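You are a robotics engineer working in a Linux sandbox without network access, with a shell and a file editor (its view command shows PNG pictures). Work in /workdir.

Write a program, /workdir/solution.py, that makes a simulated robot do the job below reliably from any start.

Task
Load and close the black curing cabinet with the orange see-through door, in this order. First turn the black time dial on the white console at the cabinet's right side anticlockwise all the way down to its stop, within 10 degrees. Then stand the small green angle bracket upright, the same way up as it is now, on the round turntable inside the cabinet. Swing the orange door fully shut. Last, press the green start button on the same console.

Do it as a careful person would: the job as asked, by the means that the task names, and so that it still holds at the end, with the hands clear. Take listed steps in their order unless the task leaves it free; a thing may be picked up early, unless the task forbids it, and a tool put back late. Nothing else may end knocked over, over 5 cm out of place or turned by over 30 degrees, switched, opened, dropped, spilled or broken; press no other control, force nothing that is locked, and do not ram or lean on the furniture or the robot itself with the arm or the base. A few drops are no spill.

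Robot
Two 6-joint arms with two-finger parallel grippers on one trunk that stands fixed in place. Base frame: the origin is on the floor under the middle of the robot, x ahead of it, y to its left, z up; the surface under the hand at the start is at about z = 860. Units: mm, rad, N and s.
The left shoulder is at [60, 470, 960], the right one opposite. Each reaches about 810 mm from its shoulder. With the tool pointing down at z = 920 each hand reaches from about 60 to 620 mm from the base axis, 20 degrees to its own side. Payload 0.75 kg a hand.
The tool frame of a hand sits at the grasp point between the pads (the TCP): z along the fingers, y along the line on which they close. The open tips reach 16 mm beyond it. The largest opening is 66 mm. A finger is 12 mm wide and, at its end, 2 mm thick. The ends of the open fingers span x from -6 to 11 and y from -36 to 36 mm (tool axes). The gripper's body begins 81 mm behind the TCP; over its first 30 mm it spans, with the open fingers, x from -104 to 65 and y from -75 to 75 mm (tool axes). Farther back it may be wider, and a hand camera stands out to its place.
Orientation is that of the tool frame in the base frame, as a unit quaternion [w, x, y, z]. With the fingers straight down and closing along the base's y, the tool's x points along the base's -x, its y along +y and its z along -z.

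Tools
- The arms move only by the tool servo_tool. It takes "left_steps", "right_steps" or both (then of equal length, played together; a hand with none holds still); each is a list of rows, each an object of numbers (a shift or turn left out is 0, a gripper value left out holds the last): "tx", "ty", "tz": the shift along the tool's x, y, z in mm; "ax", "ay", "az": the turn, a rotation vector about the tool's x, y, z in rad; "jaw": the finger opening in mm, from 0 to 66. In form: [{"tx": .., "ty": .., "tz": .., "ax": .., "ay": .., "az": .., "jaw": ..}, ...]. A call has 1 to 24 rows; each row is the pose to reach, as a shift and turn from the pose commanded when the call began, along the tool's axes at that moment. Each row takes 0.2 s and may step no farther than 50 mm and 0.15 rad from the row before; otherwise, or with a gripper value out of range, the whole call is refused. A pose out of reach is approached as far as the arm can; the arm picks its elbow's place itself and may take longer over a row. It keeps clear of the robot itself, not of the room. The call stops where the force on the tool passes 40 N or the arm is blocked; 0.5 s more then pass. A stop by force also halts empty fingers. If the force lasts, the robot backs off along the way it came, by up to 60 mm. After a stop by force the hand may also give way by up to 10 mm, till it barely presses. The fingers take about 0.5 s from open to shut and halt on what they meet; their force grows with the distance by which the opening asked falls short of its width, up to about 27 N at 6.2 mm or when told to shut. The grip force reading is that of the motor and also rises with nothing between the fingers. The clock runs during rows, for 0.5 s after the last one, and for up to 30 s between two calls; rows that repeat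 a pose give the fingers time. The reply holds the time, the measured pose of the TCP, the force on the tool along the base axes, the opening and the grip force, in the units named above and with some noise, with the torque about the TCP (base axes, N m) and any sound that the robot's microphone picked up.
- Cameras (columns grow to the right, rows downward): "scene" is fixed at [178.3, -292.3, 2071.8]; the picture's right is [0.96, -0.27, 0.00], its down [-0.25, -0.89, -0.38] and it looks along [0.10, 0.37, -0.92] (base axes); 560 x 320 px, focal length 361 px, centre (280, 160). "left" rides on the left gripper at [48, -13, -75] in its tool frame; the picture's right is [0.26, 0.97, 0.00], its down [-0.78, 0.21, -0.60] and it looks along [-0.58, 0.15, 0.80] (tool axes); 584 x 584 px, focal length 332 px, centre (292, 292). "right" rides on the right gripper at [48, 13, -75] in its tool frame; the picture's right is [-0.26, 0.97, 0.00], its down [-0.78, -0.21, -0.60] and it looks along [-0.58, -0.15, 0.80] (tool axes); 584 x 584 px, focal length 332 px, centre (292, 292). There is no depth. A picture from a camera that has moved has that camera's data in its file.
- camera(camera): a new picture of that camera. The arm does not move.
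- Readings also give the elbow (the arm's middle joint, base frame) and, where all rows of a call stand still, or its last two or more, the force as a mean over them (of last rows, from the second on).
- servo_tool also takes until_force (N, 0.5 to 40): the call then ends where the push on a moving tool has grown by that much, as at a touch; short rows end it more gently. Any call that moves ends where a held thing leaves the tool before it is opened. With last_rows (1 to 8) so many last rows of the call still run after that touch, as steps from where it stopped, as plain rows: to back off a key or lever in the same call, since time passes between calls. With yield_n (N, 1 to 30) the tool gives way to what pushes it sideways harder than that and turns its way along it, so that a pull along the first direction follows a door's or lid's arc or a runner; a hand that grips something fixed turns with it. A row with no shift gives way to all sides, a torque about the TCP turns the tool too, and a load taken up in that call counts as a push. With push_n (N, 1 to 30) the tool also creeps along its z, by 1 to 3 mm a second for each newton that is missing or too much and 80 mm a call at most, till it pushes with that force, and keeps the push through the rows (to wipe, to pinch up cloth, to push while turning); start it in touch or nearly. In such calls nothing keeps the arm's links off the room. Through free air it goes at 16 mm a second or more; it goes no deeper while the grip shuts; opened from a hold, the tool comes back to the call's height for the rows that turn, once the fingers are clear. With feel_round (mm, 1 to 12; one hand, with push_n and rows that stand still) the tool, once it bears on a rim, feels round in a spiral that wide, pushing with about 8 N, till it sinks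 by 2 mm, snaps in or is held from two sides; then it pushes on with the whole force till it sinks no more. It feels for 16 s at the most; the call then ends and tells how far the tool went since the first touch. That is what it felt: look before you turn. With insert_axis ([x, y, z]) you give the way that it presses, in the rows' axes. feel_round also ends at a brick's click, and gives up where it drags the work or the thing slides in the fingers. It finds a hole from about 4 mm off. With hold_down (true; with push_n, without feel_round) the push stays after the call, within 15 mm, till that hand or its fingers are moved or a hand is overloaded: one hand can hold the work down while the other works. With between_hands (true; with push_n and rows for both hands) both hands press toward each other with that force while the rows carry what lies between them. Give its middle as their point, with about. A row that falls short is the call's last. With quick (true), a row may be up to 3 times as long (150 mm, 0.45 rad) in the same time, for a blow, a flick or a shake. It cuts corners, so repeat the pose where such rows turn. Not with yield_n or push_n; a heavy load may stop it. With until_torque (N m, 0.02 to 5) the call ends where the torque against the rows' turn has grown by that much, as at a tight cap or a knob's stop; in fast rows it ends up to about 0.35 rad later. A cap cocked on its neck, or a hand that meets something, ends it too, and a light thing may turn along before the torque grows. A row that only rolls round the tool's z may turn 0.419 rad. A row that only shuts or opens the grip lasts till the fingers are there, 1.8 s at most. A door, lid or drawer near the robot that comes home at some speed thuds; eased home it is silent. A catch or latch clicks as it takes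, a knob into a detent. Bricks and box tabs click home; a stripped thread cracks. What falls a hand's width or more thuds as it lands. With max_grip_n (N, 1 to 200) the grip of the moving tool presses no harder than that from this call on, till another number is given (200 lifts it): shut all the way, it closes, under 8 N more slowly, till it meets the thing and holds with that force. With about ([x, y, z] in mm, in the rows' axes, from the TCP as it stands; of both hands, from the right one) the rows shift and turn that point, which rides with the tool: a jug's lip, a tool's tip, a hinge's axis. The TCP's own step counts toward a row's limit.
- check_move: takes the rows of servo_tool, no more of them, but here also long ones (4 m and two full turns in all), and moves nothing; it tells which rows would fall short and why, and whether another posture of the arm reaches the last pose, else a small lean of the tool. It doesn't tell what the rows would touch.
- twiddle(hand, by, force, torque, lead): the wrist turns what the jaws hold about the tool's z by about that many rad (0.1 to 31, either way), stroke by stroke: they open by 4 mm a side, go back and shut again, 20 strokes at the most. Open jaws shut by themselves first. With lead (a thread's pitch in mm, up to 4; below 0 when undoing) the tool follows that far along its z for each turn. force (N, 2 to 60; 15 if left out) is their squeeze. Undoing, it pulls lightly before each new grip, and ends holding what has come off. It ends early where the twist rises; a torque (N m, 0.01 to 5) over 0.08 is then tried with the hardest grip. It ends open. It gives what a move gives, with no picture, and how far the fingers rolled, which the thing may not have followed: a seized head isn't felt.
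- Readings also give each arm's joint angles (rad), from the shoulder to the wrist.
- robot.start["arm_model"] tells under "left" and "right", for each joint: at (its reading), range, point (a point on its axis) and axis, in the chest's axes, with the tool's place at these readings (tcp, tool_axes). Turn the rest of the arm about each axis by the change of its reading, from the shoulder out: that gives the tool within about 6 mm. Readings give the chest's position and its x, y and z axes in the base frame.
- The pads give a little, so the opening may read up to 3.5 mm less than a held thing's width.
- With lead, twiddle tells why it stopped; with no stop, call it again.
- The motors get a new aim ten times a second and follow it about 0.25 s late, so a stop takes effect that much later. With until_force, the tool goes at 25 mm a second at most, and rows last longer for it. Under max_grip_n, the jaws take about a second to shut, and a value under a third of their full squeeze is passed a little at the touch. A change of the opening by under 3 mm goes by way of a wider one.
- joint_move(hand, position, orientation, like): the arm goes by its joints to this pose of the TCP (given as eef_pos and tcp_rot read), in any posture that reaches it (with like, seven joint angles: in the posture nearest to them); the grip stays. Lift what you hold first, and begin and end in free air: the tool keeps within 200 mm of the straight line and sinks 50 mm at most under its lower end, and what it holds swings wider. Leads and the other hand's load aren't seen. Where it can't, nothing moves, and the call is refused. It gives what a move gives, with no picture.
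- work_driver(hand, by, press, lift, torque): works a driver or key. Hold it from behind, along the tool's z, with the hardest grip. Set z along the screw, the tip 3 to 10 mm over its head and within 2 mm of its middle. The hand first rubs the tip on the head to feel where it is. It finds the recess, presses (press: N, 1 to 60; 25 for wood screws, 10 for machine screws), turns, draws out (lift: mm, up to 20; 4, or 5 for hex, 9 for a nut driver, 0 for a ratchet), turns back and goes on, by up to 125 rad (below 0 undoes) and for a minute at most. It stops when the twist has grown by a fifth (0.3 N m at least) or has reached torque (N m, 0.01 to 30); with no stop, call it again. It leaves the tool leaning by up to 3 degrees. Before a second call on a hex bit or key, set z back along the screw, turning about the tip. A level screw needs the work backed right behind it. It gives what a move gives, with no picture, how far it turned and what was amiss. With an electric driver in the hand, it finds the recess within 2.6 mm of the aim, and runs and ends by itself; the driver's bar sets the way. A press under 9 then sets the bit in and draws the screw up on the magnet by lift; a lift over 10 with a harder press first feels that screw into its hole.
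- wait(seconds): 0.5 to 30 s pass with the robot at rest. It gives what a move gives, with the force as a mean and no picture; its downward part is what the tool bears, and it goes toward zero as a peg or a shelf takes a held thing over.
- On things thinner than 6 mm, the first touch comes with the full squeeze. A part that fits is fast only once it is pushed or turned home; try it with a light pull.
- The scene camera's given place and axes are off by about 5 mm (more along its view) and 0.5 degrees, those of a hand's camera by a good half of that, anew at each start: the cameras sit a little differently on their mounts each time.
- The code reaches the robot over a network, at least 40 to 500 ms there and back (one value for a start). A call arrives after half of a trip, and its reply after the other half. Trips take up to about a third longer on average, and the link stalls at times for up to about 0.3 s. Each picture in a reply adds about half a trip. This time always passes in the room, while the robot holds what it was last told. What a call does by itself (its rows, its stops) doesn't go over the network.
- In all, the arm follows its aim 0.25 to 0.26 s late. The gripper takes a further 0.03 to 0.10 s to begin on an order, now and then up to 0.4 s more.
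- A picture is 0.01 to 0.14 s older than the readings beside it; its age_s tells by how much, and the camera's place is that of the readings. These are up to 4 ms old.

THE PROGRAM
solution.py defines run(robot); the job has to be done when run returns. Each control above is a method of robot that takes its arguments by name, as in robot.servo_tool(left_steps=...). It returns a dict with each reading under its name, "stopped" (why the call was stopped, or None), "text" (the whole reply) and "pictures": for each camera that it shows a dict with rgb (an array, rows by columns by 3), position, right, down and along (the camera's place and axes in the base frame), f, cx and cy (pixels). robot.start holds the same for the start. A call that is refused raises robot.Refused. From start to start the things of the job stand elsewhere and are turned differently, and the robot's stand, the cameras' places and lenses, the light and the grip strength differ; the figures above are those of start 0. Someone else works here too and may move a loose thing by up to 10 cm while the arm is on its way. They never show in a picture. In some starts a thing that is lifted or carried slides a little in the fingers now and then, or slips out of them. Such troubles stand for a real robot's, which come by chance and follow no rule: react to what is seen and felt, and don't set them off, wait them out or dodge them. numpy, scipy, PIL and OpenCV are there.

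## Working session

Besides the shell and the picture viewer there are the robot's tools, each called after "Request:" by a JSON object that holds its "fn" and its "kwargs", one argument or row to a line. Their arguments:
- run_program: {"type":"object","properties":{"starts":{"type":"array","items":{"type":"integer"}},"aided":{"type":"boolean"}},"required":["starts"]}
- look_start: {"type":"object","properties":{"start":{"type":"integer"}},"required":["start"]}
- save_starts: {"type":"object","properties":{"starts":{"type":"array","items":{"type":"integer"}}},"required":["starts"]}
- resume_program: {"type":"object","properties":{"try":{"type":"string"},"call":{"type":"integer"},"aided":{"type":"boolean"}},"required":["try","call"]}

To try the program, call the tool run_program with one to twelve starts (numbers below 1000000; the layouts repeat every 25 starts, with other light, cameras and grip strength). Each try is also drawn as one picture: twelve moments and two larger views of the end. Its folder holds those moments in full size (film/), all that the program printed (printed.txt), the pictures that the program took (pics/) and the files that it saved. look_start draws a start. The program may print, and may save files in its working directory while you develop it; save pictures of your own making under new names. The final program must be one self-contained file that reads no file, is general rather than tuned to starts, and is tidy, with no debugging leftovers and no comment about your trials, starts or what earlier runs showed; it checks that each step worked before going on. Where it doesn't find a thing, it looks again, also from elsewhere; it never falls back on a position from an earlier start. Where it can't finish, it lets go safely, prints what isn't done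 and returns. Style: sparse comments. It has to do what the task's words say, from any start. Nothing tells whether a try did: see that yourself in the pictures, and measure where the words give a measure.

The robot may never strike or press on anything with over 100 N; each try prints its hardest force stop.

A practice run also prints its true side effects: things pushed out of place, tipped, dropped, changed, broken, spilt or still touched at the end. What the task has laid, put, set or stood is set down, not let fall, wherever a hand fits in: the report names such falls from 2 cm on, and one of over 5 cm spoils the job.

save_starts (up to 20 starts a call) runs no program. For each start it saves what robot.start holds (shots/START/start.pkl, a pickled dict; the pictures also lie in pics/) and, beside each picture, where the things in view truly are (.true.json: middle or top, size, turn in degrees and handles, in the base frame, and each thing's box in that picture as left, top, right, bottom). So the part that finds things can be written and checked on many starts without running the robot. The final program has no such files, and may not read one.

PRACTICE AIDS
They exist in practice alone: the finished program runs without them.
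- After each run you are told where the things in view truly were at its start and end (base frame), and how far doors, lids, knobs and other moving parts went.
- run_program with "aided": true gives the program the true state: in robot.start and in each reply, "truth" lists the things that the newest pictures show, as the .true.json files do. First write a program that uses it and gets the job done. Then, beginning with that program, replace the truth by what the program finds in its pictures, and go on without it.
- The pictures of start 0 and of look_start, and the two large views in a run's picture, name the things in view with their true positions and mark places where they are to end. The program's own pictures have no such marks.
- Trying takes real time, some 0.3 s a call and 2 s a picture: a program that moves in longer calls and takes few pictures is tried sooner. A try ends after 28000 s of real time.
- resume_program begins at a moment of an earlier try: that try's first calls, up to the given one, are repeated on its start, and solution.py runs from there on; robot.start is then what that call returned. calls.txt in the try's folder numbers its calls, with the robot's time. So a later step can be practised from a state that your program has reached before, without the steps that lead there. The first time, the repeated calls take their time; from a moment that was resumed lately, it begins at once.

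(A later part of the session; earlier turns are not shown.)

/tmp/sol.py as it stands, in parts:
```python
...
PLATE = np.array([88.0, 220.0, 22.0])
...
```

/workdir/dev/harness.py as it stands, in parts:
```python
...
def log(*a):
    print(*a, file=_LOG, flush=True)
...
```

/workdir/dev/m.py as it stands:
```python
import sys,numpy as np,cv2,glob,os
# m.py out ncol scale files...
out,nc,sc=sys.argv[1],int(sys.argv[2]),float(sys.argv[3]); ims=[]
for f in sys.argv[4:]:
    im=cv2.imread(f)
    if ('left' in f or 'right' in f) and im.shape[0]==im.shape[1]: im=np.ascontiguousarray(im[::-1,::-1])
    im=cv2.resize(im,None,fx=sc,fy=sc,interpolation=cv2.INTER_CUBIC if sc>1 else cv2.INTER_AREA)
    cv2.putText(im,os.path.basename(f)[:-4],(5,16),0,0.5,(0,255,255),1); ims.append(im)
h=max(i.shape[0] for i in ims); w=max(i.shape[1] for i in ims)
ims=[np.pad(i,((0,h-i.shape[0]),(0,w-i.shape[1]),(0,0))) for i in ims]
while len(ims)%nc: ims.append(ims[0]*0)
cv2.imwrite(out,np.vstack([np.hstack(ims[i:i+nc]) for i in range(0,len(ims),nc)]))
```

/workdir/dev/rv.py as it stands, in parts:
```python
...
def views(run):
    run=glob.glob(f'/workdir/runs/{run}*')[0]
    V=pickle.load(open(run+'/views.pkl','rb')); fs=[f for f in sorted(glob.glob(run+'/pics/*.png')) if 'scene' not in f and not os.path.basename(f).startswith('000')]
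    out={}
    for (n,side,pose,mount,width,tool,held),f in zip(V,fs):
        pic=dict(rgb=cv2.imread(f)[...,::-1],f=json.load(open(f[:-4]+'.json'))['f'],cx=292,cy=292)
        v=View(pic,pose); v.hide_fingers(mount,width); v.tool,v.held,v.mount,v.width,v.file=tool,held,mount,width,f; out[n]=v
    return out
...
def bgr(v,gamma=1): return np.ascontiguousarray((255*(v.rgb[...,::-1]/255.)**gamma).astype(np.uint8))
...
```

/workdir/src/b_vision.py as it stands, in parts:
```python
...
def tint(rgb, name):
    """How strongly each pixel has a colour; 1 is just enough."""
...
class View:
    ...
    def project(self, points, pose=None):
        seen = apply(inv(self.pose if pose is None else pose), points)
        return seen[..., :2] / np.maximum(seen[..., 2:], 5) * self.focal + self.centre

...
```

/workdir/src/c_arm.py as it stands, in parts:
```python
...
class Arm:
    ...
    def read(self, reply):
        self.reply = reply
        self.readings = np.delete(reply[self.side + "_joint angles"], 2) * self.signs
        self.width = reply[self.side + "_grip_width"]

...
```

View /workdir/start0/pics/000_scene.png

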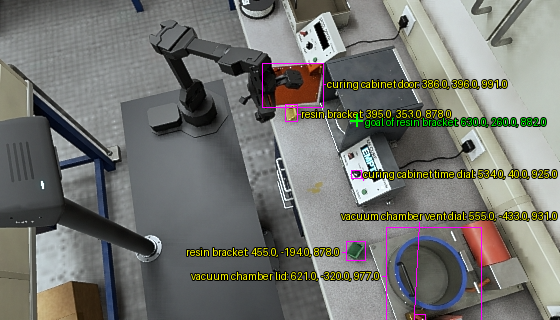

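```bash
cd /workdir; python dev/sum.py 009; ls runs/009_start0 runs/009_start0/pics; cat dev/layouts.py; python dev/layouts.py 2>/dev/null | head -40
```

```text
009_start0 {'l': ['539.3', '34.1', '860.', '0.85'], 'r': ['550.5', '41.', '858.9', '0.92']} Fmax33 
   | dial50.2 w9.0 dial-49.2 | door99.0 (-144,315 h-5 m0.52) (-86,-232 h-53 m0.39) 
   Pr16.6 grasp[2] goal[-140. -60. 0.] h-30.0 (-87,-234 h-53 m0.42) 
   Pr16.6 grasp[2] goal[-140. -60. 0.] h-30.0 (-87,-235 h-53 m0.20) (-87,-235 h-53 m0.17) w49.3 H0.11/0.5 (-140,-62 h-30 m0.20) 
   Pl16.6 grasp[0] goal[ 76. 220. 22.] h0.0 (-140,-59 h-29 m0.21) (-139,-59 h-29 m0.17) w49.2 H0.29/0.6 (77,217 h21 m0.81) | (-145,310 h-5 m0.57) 
   Pl14.0 grasp[15] goal[-140. 65. 0.] h-30.0 (-144,315 h-4 m0.61) (-144,315 h-4 m0.63) w22.4 
   !follow: Trouble the left arm stopped: stopped in row 4 (left hand): the held thing left the tool; the commanded pose is now the m 
   !shut_door: Trouble the left arm stopped: stopped in row 4 (left hand): the held thing left the tool; the commanded pose is now th
009_start21 {'r': ['637.3', '-59.', '858.6', '0.92'], 'l': ['641.8', '-59.', '857.', '0.88']} Fmax34 
   | dial50.3 w8.9 dial-47.9 | door101.0 (-144,298 h-4 m0.54) (-96,-271 h-129 m0.34) 
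   Pr9.3 grasp[5] goal[-140. 130. 0.] h-150.0 (-95,-270 h-128 m0.23) (-95,-271 h-129 m0.19) w49.1 H0.29/1.5 (-139,128 h-150 m0.18) 
   Pl9.3 grasp[4] goal[ 58. 206. 22.] h180.0 (-139,130 h-150 m0.27) 
   Pl10.0 grasp[4] goal[ 58. 206. 22.] h180.0 (-139,131 h-149 m0.21) (-140,130 h-150 m0.21) w49.4 H0.13/0.5 (26,214 h-2 m1.16) 
   !plan_delivery: Trouble no way was found to move the green bracket 
   !load_bracket: Trouble no way was found to move the green bracket
009_start4 {'r': ['529.6', '-304.2', '859.', '0.63']} Fmax27 
   | dial49.8 w8.9 dial-49.1 | door100.5 (-148,292 h-5 m0.56) (-176,-87 h148 m0.44) 
   Pr16.1 grasp[4] goal[ 88. 220. 22.] h180.0 (-178,-85 h147 m0.18) (-178,-85 h148 m0.14) w49.3 H0.17/1.0 (56,226 h-57 m1.48) | (-150,292 h-5 m0.34) 
   Pr20.0 grasp[8] goal[-140. 65. 0.] h0.0 (-148,292 h-5 m0.43) (-148,292 h-5 m0.33) w18.5 (-140,297 h-4 m0.50) 
   Pr20.0 grasp[15] goal[-140. 65. 0.] h0.0 (-141,299 h-4 m0.47) (-141,299 h-4 m0.49) w19.8 (-132,300 h-5 m0.27) 
   Pr20.0 grasp[15] goal[-140. 65. 0.] h0.0 (-131,302 h-4 m0.44) (-131,302 h-4 m0.41) w18.3 (-126,304 h-4 m0.24) 
   Pr18.6 grasp[15] goal[-140. 65. 0.] h0.0 (-125,306 h-4 m0.43) (-125,306 h-4 m0.44) w18.6 (-119,309 h-4 m0.24) 
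   Pr12.3 grasp[15] goal[-140. 65. 0.] h0.0 (-118,311 h-4 m0.41) (-118,310 h-4 m0.41) w17.6 (-113,314 h-4 m0.20) 
   Pr6.0 grasp[15] goal[-140. 65. 0.] h0.0 (-111,316 h-3 m0.43) (-112,316 h-4 m0.39) w18.3 (-106,313 h-5 m0.25) 
   Pr4.5 grasp[15] goal[-140. 65. 0.] h0.0 (-105,315 h-5 m0.41) (-105,315 h-5 m0.40) w14.5 (-103,314 h-5 m0.25) 
   Pr3.4 grasp[15] goal[-140. 65. 0.] h0.0 (-101,316 h-6 m0.41) (-101,316 h-6 m0.38) w18.5 (-94,314 h-5 m0.28) 
   Pr3.4 grasp[15] goal[-140. 65. 0.] h0.0 (-94,316 h-5 m0.39) (-94,316 h-5 m0.39) w18.8 
   !shut_door: Trouble the yellow bracket did not get to its place
009_start6 {'r': ['584.5', '-357.3', '857.3', '0.80']} Fmax27 
   | dial50.3 w8.9 dial-49.9 | door100.5 
   !load_bracket: Trouble the green bracket was not found standing upright
runs/009_start0:
calls.txt
film
film.png
log.txt
mov.pkl
pics
printed.txt
solution.py
views.pkl

runs/009_start0/pics:
000_left.json
000_left.png
000_right.json
000_right.png
000_scene.json
000_scene.png
008_left.json
008_left.png
011_left.json
011_left.png
014_left.json
014_left.png
016_left.json
016_left.png
019_left.json
019_left.png
021_left.json
021_left.png
033_left.json
033_left.png
036_left.json
036_left.png
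038_left.json
038_left.png
041_left.json
041_left.png
042_scene.json
042_scene.png
047_left.json
047_left.png
053_right.json
053_right.png
055_right.json
055_right.png
058_right.json
058_right.png
060_right.json
060_right.png
063_right.json
063_right.png
065_right.json
065_right.png
069_right.json
069_right.png
075_right.json
075_right.png
081_right.json
081_right.png
087_left.json
087_left.png
092_left.json
092_left.png
100_left.json
100_left.png
109_left.json
109_left.png
113_left.json
113_left.png
117_left.json
117_left.png
122_left.json
122_left.png
import sys; sys.path.insert(0,'dev')
from t_vis import *
for s in range(25):
    d=pickle.load(open(f'shots/{s}/start.pkl','rb')); th=truth(s)
    D=np.array([t for t in th if t['name']=='curing cabinet time dial'][0]['pivot'])-[0,0,58]
    brs=[t for t in th if t['name']=='resin bracket']
    print(s,D[:2],' '.join(f"({t['centre'][0]-D[0]:.0f},{t['centre'][1]-D[1]:.0f},{t['yaw']})" for t in brs),'L',(np.array(d['left_eef_pos'])-D).round(),'R',(np.array(d['right_eef_pos'])-D).round(), d['chest position'])
names={}
for s in range(25):
    th=truth(s); D=np.array([t for t in th if t['name']=='curing cabinet time dial'][0]['pivot'])-[0,0,58]
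    for t in th:
        if t['name']=='resin bracket': continue
        c=t.get('centre',t.get('top'))
        names.setdefault(t['name'],set()).add((tuple((np.array(c)-D).round().astype(int).tolist()),tuple(t.get('size',[]))))
for k,v in names.items(): print(k,list(v)[:4],len(v))
0 [542.  40.] (-87,-234,-143.0) (-147,313,-95.0) L [-274.  191.  295.] R [-160. -684.  239.] [0.0, 0.1, 959.8]
1 [ 542. -260.] (-103,36,-24.0) (-115,430,-95.0) (-115,610,-88.0) L [-254.  295.  248.] R [-236.  -24.  252.] [-0.1, 0.0, 960.0]
2 [ 492. -310.] (-204,25,157.0) (-46,610,-88.0) L [-192.  780.  298.] R [-227.  -14.  322.] [0.1, -0.1, 959.9]
3 [492. -10.] (-141,11,42.0) (-147,537,-95.0) L [-201.  212.  250.] R [-191. -460.  298.] [-0.1, 0.1, 960.0]
4 [ 542. -310.] (-176,-85,58.0) (-147,474,-88.0) (-147,294,-95.0) L [-145.  780.  248.] R [-282.  -51.  251.] [0.1, -0.1, 960.1]
5 [ 492. -210.] (-121,184,15.0) (-147,565,-95.0) L [-205.  254.  249.] R [-194.   18.  272.] [0.1, 0.2, 959.9]
6 [ 592. -360.] (-85,-155,-120.0) (-147,569,-88.0) L [-291.  830.  298.] R [-276.  -84.  316.] [0.0, -0.0, 960.2]
7 [492. -10.] (-181,-37,-97.0) (-147,480,-95.0) L [-199.  210.  250.] R [-204.  -29.  248.] [0.1, -0.1, 960.1]
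8 [ 492. -310.] (-153,161,-69.0) (-147,718,-88.0) (-147,538,-95.0) L [-191.  780.  298.] R [-211.   -0.  329.] [-0.0, -0.1, 959.9]
9 [ 592. -310.] (-95,42,109.0) (-147,682,-88.0) (-147,502,-95.0) L [-195.  781.  247.] R [-251.  -78.  252.] [-0.3, -0.1, 960.0]
10 [ 492. -210.] (-123,-20,-162.0) (-147,473,-95.0) L [-203.  244.  248.] R [-205.    3.  251.] [-0.1, 0.0, 960.1]
11 [ 542. -260.] (-159,-76,-20.0) (-147,656,-88.0) (-147,476,-95.0) L [-146.  730.  246.] R [-214.    1.  250.] [0.1, 0.1, 960.1]
12 [ 592. -310.] (-98,-3,17.0) (-147,480,-95.0) (-147,660,-88.0) L [-304.  343.  248.] R [-299.   11.  323.] [-0.2, 0.0, 960.2]
13 [ 492. -210.] (-95,-165,-13.0) (-147,565,-88.0) (-147,385,-95.0) L [-95. 680. 246.] R [-161.  -47.  251.] [-0.2, -0.1, 959.7]
14 [ 592. -310.] (-168,155,138.0) (-147,505,-95.0) L [-304.  344.  252.] R [-286.   24.  252.] [0.0, -0.1, 959.8]
15 [ 592. -310.] (-172,75,-54.0) (-147,568,-88.0) L [-195.  781.  246.] R [-282.   29.  251.] [-0.0, 0.0, 960.1]
16 [ 592. -310.] (-145,55,135.0) (-75,610,-88.0) L [-291.  780.  298.] R [-268.  -63.  308.] [0.0, 0.1, 960.1]
17 [ 542. -260.] (-132,-81,21.0) (-180,610,-88.0) L [-253.  293.  251.] R [-220.   -7.  251.] [-0.0, -0.0, 960.0]
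18 [ 492. -210.] (-99,3,176.0) (-76,430,-95.0) (-76,610,-88.0) L [-208.  268.  249.] R [-196.   15.  250.] [0.1, 0.0, 959.9]
19 [ 492. -310.] (-87,105,-72.0) (-147,711,-88.0) (-147,531,-95.0) L [-192.  780.  298.] R [-194.  -65.  322.] [-0.0, -0.1, 960.0]
20 [ 542. -260.] (-152,-34,98.0) (-147,664,-88.0) (-147,484,-95.0) L [-241.  730.  298.] R [-226.  -15.  301.] [0.2, -0.2, 960.1]
21 [642. -60.] (-95,-270,142.0) (-147,304,-95.0) L [-326.  221.  250.] R [-380.  -65.  251.] [-0.1, 0.2, 959.9]
22 [ 492. -210.] (-112,4,-58.0) (-147,531,-95.0) L [-204.  250.  248.] R [-169.  -55.  251.] [-0.0, -0.1, 959.9]
23 [ 542. -260.] (-112,-122,143.0) (-59,610,-88.0) L [-242.  730.  298.] R [-243.  -33.  315.] [0.2, 0.0, 960.1]
24 [ 542. -260.] (-161,-69,114.0) (-147,248,-95.0) (-147,428,-88.0) L [-145.  729.  268.] R [-263.   41.  273.] [0.0, -0.0, 960.1]
curing cabinet time dial [((-8, 0, 65), ())] 1
curing cabinet turntable plate [((88, 220, 22), (120.0, 120.0))] 1
curing cabinet door [((-156, 356, 131), ())] 1
silicone mould [((-142, -680, 19), (70.0, 60.0, 38.0)), ((-142, -570, 19), (70.0, 60.0, 38.0))] 2
motor mount [((-147, -910, 10), (44.0, 44.0, 20.0)), ((-147, -1000, 10), (44.0, 44.0, 20.0))] 2
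vacuum chamber vent dial [((13, -473, 71), ())] 1
insert press ram [((28, -975, 167), ())] 1
curing cabinet power switch [((-6, 67, 71), ())] 1
vacuum chamber lid [((79, -360, 117), ())] 1
curing cabinet start button [((-4, -67, 61), ())] 1
filament dryer heat dial [((-1, 560, 61), ())] 1
curing cabinet turntable [((88, 220, 18), ())] 1
filament dryer power switch [((-8, 627, 60), ()), ((-7, 627, 60), ())] 2
filament spool [((-137, 880, 25), (160.0, 160.0, 50.0))] 1
filament dryer lid [((85, 775, 91), ())] 1
```

```bash
cd /workdir; grep -n "view\|plan_del\|find_br" runs/009_start21/log.txt | tail -14; python dev/m.py /tmp/a.png 3 0.8 runs/009_start0/pics/113_left.png runs/009_start0/pics/122_left.png runs/009_start0/pics/109_left.png $(ls runs/009_start21/pics/*left.png | tail -2) $(ls runs/009_start4/pics/*right.png | sed -n 16p); ls runs/009_start4/pics/*right.png | head -20
```

```text
85:view [0.1s] #67 left share0.80 dm[-5.2 -0.2 -0.3]
88:view [0.1s] #69 left share0.88 dm[-5.3 -0.4 -0.1]
91:view [0.1s] #71 left share0.88 dm[-5.3 -0.4 -0.1]
94:view [0.1s] #73 left share0.92 dm[-5.2 -0.3 -0.5]
95:find_bracket [0.1s] green [-139.3  130.1   -0.1] h-150.2 tilt0.0 miss0.27
96:plan_delivery [0.0s] left room10.0 grasp[4] goal[ 58. 206.  22.] h180.0 tilt0.0
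98:view [0.1s] #75 left share0.92 dm[-5.2 -0.3 -0.5]
99:find_bracket [0.1s] green [-138.8  130.6    0.5] h-149.4 tilt0.0 miss0.21
102:view [0.1s] #78 left share0.92 dm[-5.2 -0.3 -0.5]
103:find_bracket [0.1s] green [-139.5  130.3    0.7] h-149.5 tilt0.0 miss0.21
110:view [0.0s] #85 left share0.92 dm[-5.2 -0.3 -0.5]
116:view [0.1s] #90 left share0.92 dm[-5.2 -0.3 -0.5]
117:find_bracket [0.2s] green [ 26.3 213.7  22.2] h-1.9 tilt0.1 miss1.16
118:  !plan_delivery: Trouble no way was found to move the green bracket
runs/009_start4/pics/000_right.png
runs/009_start4/pics/008_right.png
runs/009_start4/pics/011_right.png
runs/009_start4/pics/013_right.png
runs/009_start4/pics/016_right.png
runs/009_start4/pics/018_right.png
runs/009_start4/pics/020_right.png
runs/009_start4/pics/032_right.png
runs/009_start4/pics/034_right.png
runs/009_start4/pics/037_right.png
runs/009_start4/pics/040_right.png
runs/009_start4/pics/043_right.png
runs/009_start4/pics/048_right.png
runs/009_start4/pics/057_right.png
runs/009_start4/pics/064_right.png
runs/009_start4/pics/067_right.png
runs/009_start4/pics/069_right.png
runs/009_start4/pics/073_right.png
runs/009_start4/pics/085_right.png
runs/009_start4/pics/089_right.png
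```

View /tmp/a.png

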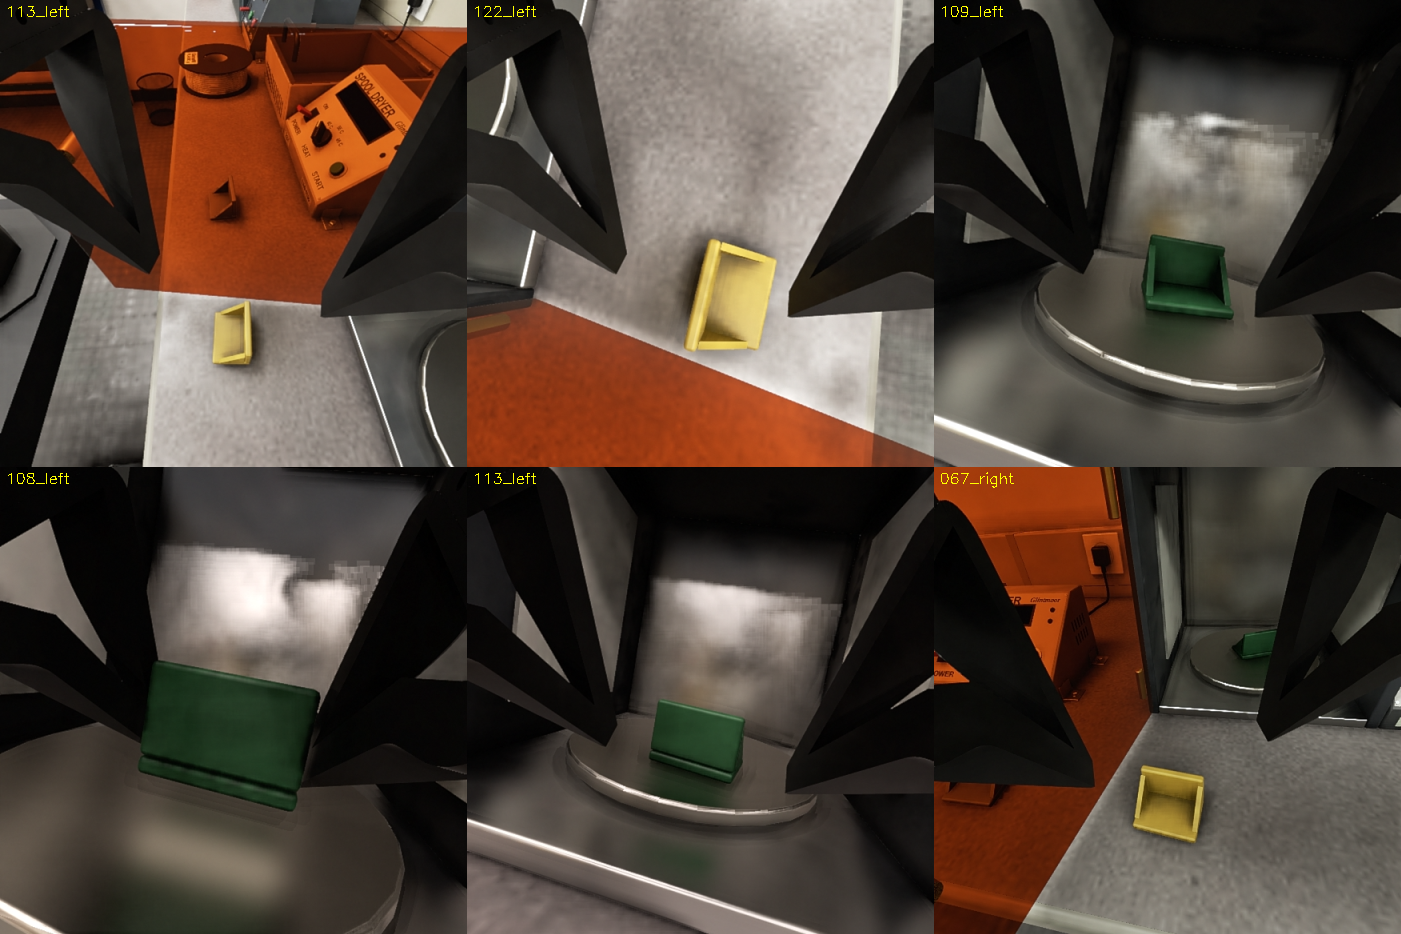

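```bash
cd /workdir; for r in 009_start0 009_start21 009_start4; do echo == $r; grep -B4 -A10 "check_hold" runs/$r/log.txt | tail -15 | cut -c1-210; done; cat runs/009_start0/printed.txt; tail -5 runs/009_start0/calls.txt | cut -c1-200
```

```text
== 009_start0
follow [0.0s] #75 l t144.4 tcp[-136.  -62.   24.] e[-0.4 -0.4  0.7] 0.2d F[-6 13  4] w65.9 q[-110   60  151   98   51 -135]  
grip [0.0s] #76 l 0 -> 49.2 F27.2
follow [0.0s] #77 l t151.9 tcp[ 79. 220.  60.] e[-1.8  1.6  0.6] 0.2d F[-15   8   0] w49.2 q[ -48   51  153   82   48 -110]  
view [0.0s] #78 left share0.93 dm[ 1.   1.  -2.5]
check_hold [0.0s] 0.2889551299382952 [ 75.7 219.6  35.9] h0.2 tilt0.6
follow [0.0s] #79 l t153.8 tcp[ 79. 221.  51.] e[-0.2  0.6 -1.5] 0.5d F[ 2 -3  5] w49.2 q[ -48   52  155   86   45 -114]  
follow [0.0s] #80 l t154.9 tcp[ 80. 221.  49.] e[0.8 0.8 1.8] 0.2d F[ 3 -2  9] w49.2 q[ -48   52  156   90   44 -118]  
follow [0.0s] #81 l t156.0 tcp[ 80. 220.  50.] e[ 0.9 -0.1  2.7] 0.4d F[ 5 -2  8] w49.2 q[ -48   52  156   91   44 -120]  
follow [0.0s] #82 l t157.1 tcp[ 80. 220.  50.] e[ 0.9 -0.5  3.7] 0.5d F[ 2 -1  7] w49.2 q[ -48   52  156   91   44 -120]  
grip [0.0s] #83 l 66.0 -> 66.1 F0.1
follow [0.0s] #84 l t160.4 tcp[ 11. 222.  66.] e[-0.7  1.4  0.9] 0.1d F[15 -8 -5] w66.1 q[ -55   32  182  104   45 -138]  
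grip [0.0s] #85 l 66.0 -> 66.1 F0.0
view [0.1s] #86 left share0.93 dm[ 1.   1.  -2.5]
find_bracket [0.1s] green [ 77.4 216.6  23. ] h21.1 tilt0.1 miss0.81
load_bracket [7.0s] DONE #86
== 009_start21
--
follow [0.0s] #82 l t155.6 tcp[-147.  125.   22.] e[-0.8 -0.9 -0.8] 0.4d F[ 0 -2  5] w65.9 q[-100   95   86   84  138 -172]  
grip [0.0s] #83 l 0 -> 49.4 F27.0
follow [0.0s] #84 l t161.4 tcp[ 50. 207.  56.] e[-0.2  1.4 -0.5] 0.5d F[-25  17  -2] w49.4 q[-59 100  65  58  86 -84]  
view [0.0s] #85 left share0.92 dm[-5.2 -0.3 -0.5]
check_hold [0.0s] 0.13316147935913472 [ 56.9 206.3  36.6] h-179.6 tilt0.5
follow [0.0s] #86 l t163.2 tcp[ 50. 208.  42.] e[-0.1  2.4 -5.9] 0.7d F[10 -8  4] w49.4 q[-59 100  69  60  82 -86]  
grip [0.0s] #87 l 66.0 -> 66.0 F0.1
follow [0.0s] #88 l t166.4 tcp[-16. 206.  62.] e[ 0.1 -1.5  0.4] 0.3d F[ 19 -15  -4] w66.0 q[ -66   72  116   78   71 -113]  
grip [0.0s] #89 l 66.0 -> 66.0 F0.1
view [0.1s] #90 left share0.92 dm[-5.2 -0.3 -0.5]
find_bracket [0.2s] green [ 26.3 213.7  22.2] h-1.9 tilt0.1 miss1.16
  !plan_delivery: Trouble no way was found to move the green bracket
  !load_bracket: Trouble no way was found to move the green bracket
follow [0.0s] #92 l t176.1 tcp[-389.  530.  359.] e[ 2.3 -0.  -0. ] 0.3d F[ 8 -1  9] w66.0 q[ -1 -49 150   1 200   0]  
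== 009_start4
follow [0.0s] #43 r t67.4 tcp[-184.  -81.   24.] e[ 0.7 -0.5  0.5] 0.3d F[ 0 -3 -8] w66.1 q[  79   -2  253 -120   88  229]  
grip [0.0s] #44 r 0 -> 49.3 F25.3
follow [0.0s] #46 r t75.8 tcp[ 79. 219.  57.] e[-2.  -1.4 -3.8] 0.7d F[-19 -19  -1] w49.3 q[ 76  85  93 -73  86 111]  
view [0.0s] #47 right share0.87 dm[-2.2  3.1 -1.4]
check_hold [0.0s] 0.17475653058551266 [ 85.9 219.7  34.3] h179.6 tilt1.0
follow [0.0s] #48 r t77.2 tcp[ 80. 220.  48.] e[-0.8 -0.5 -3.9] 0.4d F[6 5 6] w49.3 q[ 76  85  95 -76  83 115]  
follow [0.0s] #49 r t78.1 tcp[ 80. 219.  45.] e[-0.5 -0.9 -1.1] 0.5d F[-2 -2  6] w49.3 q[ 76  86  95 -77  83 115]  
grip [0.0s] #50 r 66.0 -> 66.0 F0.0
follow [0.0s] #51 r t81.2 tcp[ 14. 221.  67.] e[0.9 1.  4. ] 0.4d F[16 18 -3] w66.0 q[ 86  65 126 -87  82 134]  
grip [0.0s] #52 r 66.0 -> 66.0 F0.1
view [0.1s] #53 right share0.87 dm[-2.2  3.1 -1.4]
find_bracket [0.1s] green [ 56.4 226.3  21.8] h-57.3 tilt0.1 miss1.48
load_bracket [1.5s] DONE #53
follow [0.0s] #54 r t85.9 tcp[-191.  272.  145.] e[1.4 1.2 2.1] 0.7d F[-11 -18  -6] w66.0 q[107  41 121 -17 130  66]  
view [0.1s] #55 right share0.87 dm[-2.2  3.1 -1.4]
Trying again: the grasp missed.
Giving up: the left arm stopped: stopped in row 4 (left hand): the held thing left the tool; the commanded pose is now the measured one. Not done: shut the door; put back what stood in the door's way; press start.
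100 188.4 s servo_tool
101 190.0 s servo_tool
102 191.5 s servo_tool
103 192.6 s joint_move
104 198.1 s servo_tool
```

```bash
cd /workdir; cat > /tmp/t1.py <<'E'
import sys; sys.path.insert(0,'dev')
from rv import *
ims=[]
for run,n in (('009_start0',86),('009_start21',90),('009_start4',53),('008_start33',None),('007_start8',None)):
    V=views(run)
    if n is None:
        L=open(glob.glob(f'runs/{run}*')[0]+'/log.txt').read().split('\n')
        i=max(i for i,l in enumerate(L) if l.startswith('check_hold'))
        n=[int(l.split()[2][1:]) for l in L[i:] if l.startswith('view')][0]
    v=V[n]; c=v.project(PLATE+(-10,0,10)).astype(int); sl=np.s_[max(c[1]-100,0):c[1]+100,c[0]-100:c[0]+100]
    t=tint(v.rgb,'green'); f=cv2.GaussianBlur(v.rgb.astype(np.float32),(0,0),0.8); lin=f[...,1]-np.maximum(f[...,0],f[...,2])
    g=lambda a:cv2.applyColorMap(np.clip(a,0,255).astype(np.uint8),cv2.COLORMAP_JET)
    row=[bgr(v,.6)[sl],g(t*40)[sl],g(lin*5)[sl]]
    ims.append(np.vstack([cv2.resize(r[::-1,::-1],(300,300)) for r in row]))
cv2.imwrite('/tmp/a.png',np.hstack(ims))
E
python /tmp/t1.py
```

```text
(no output)
```

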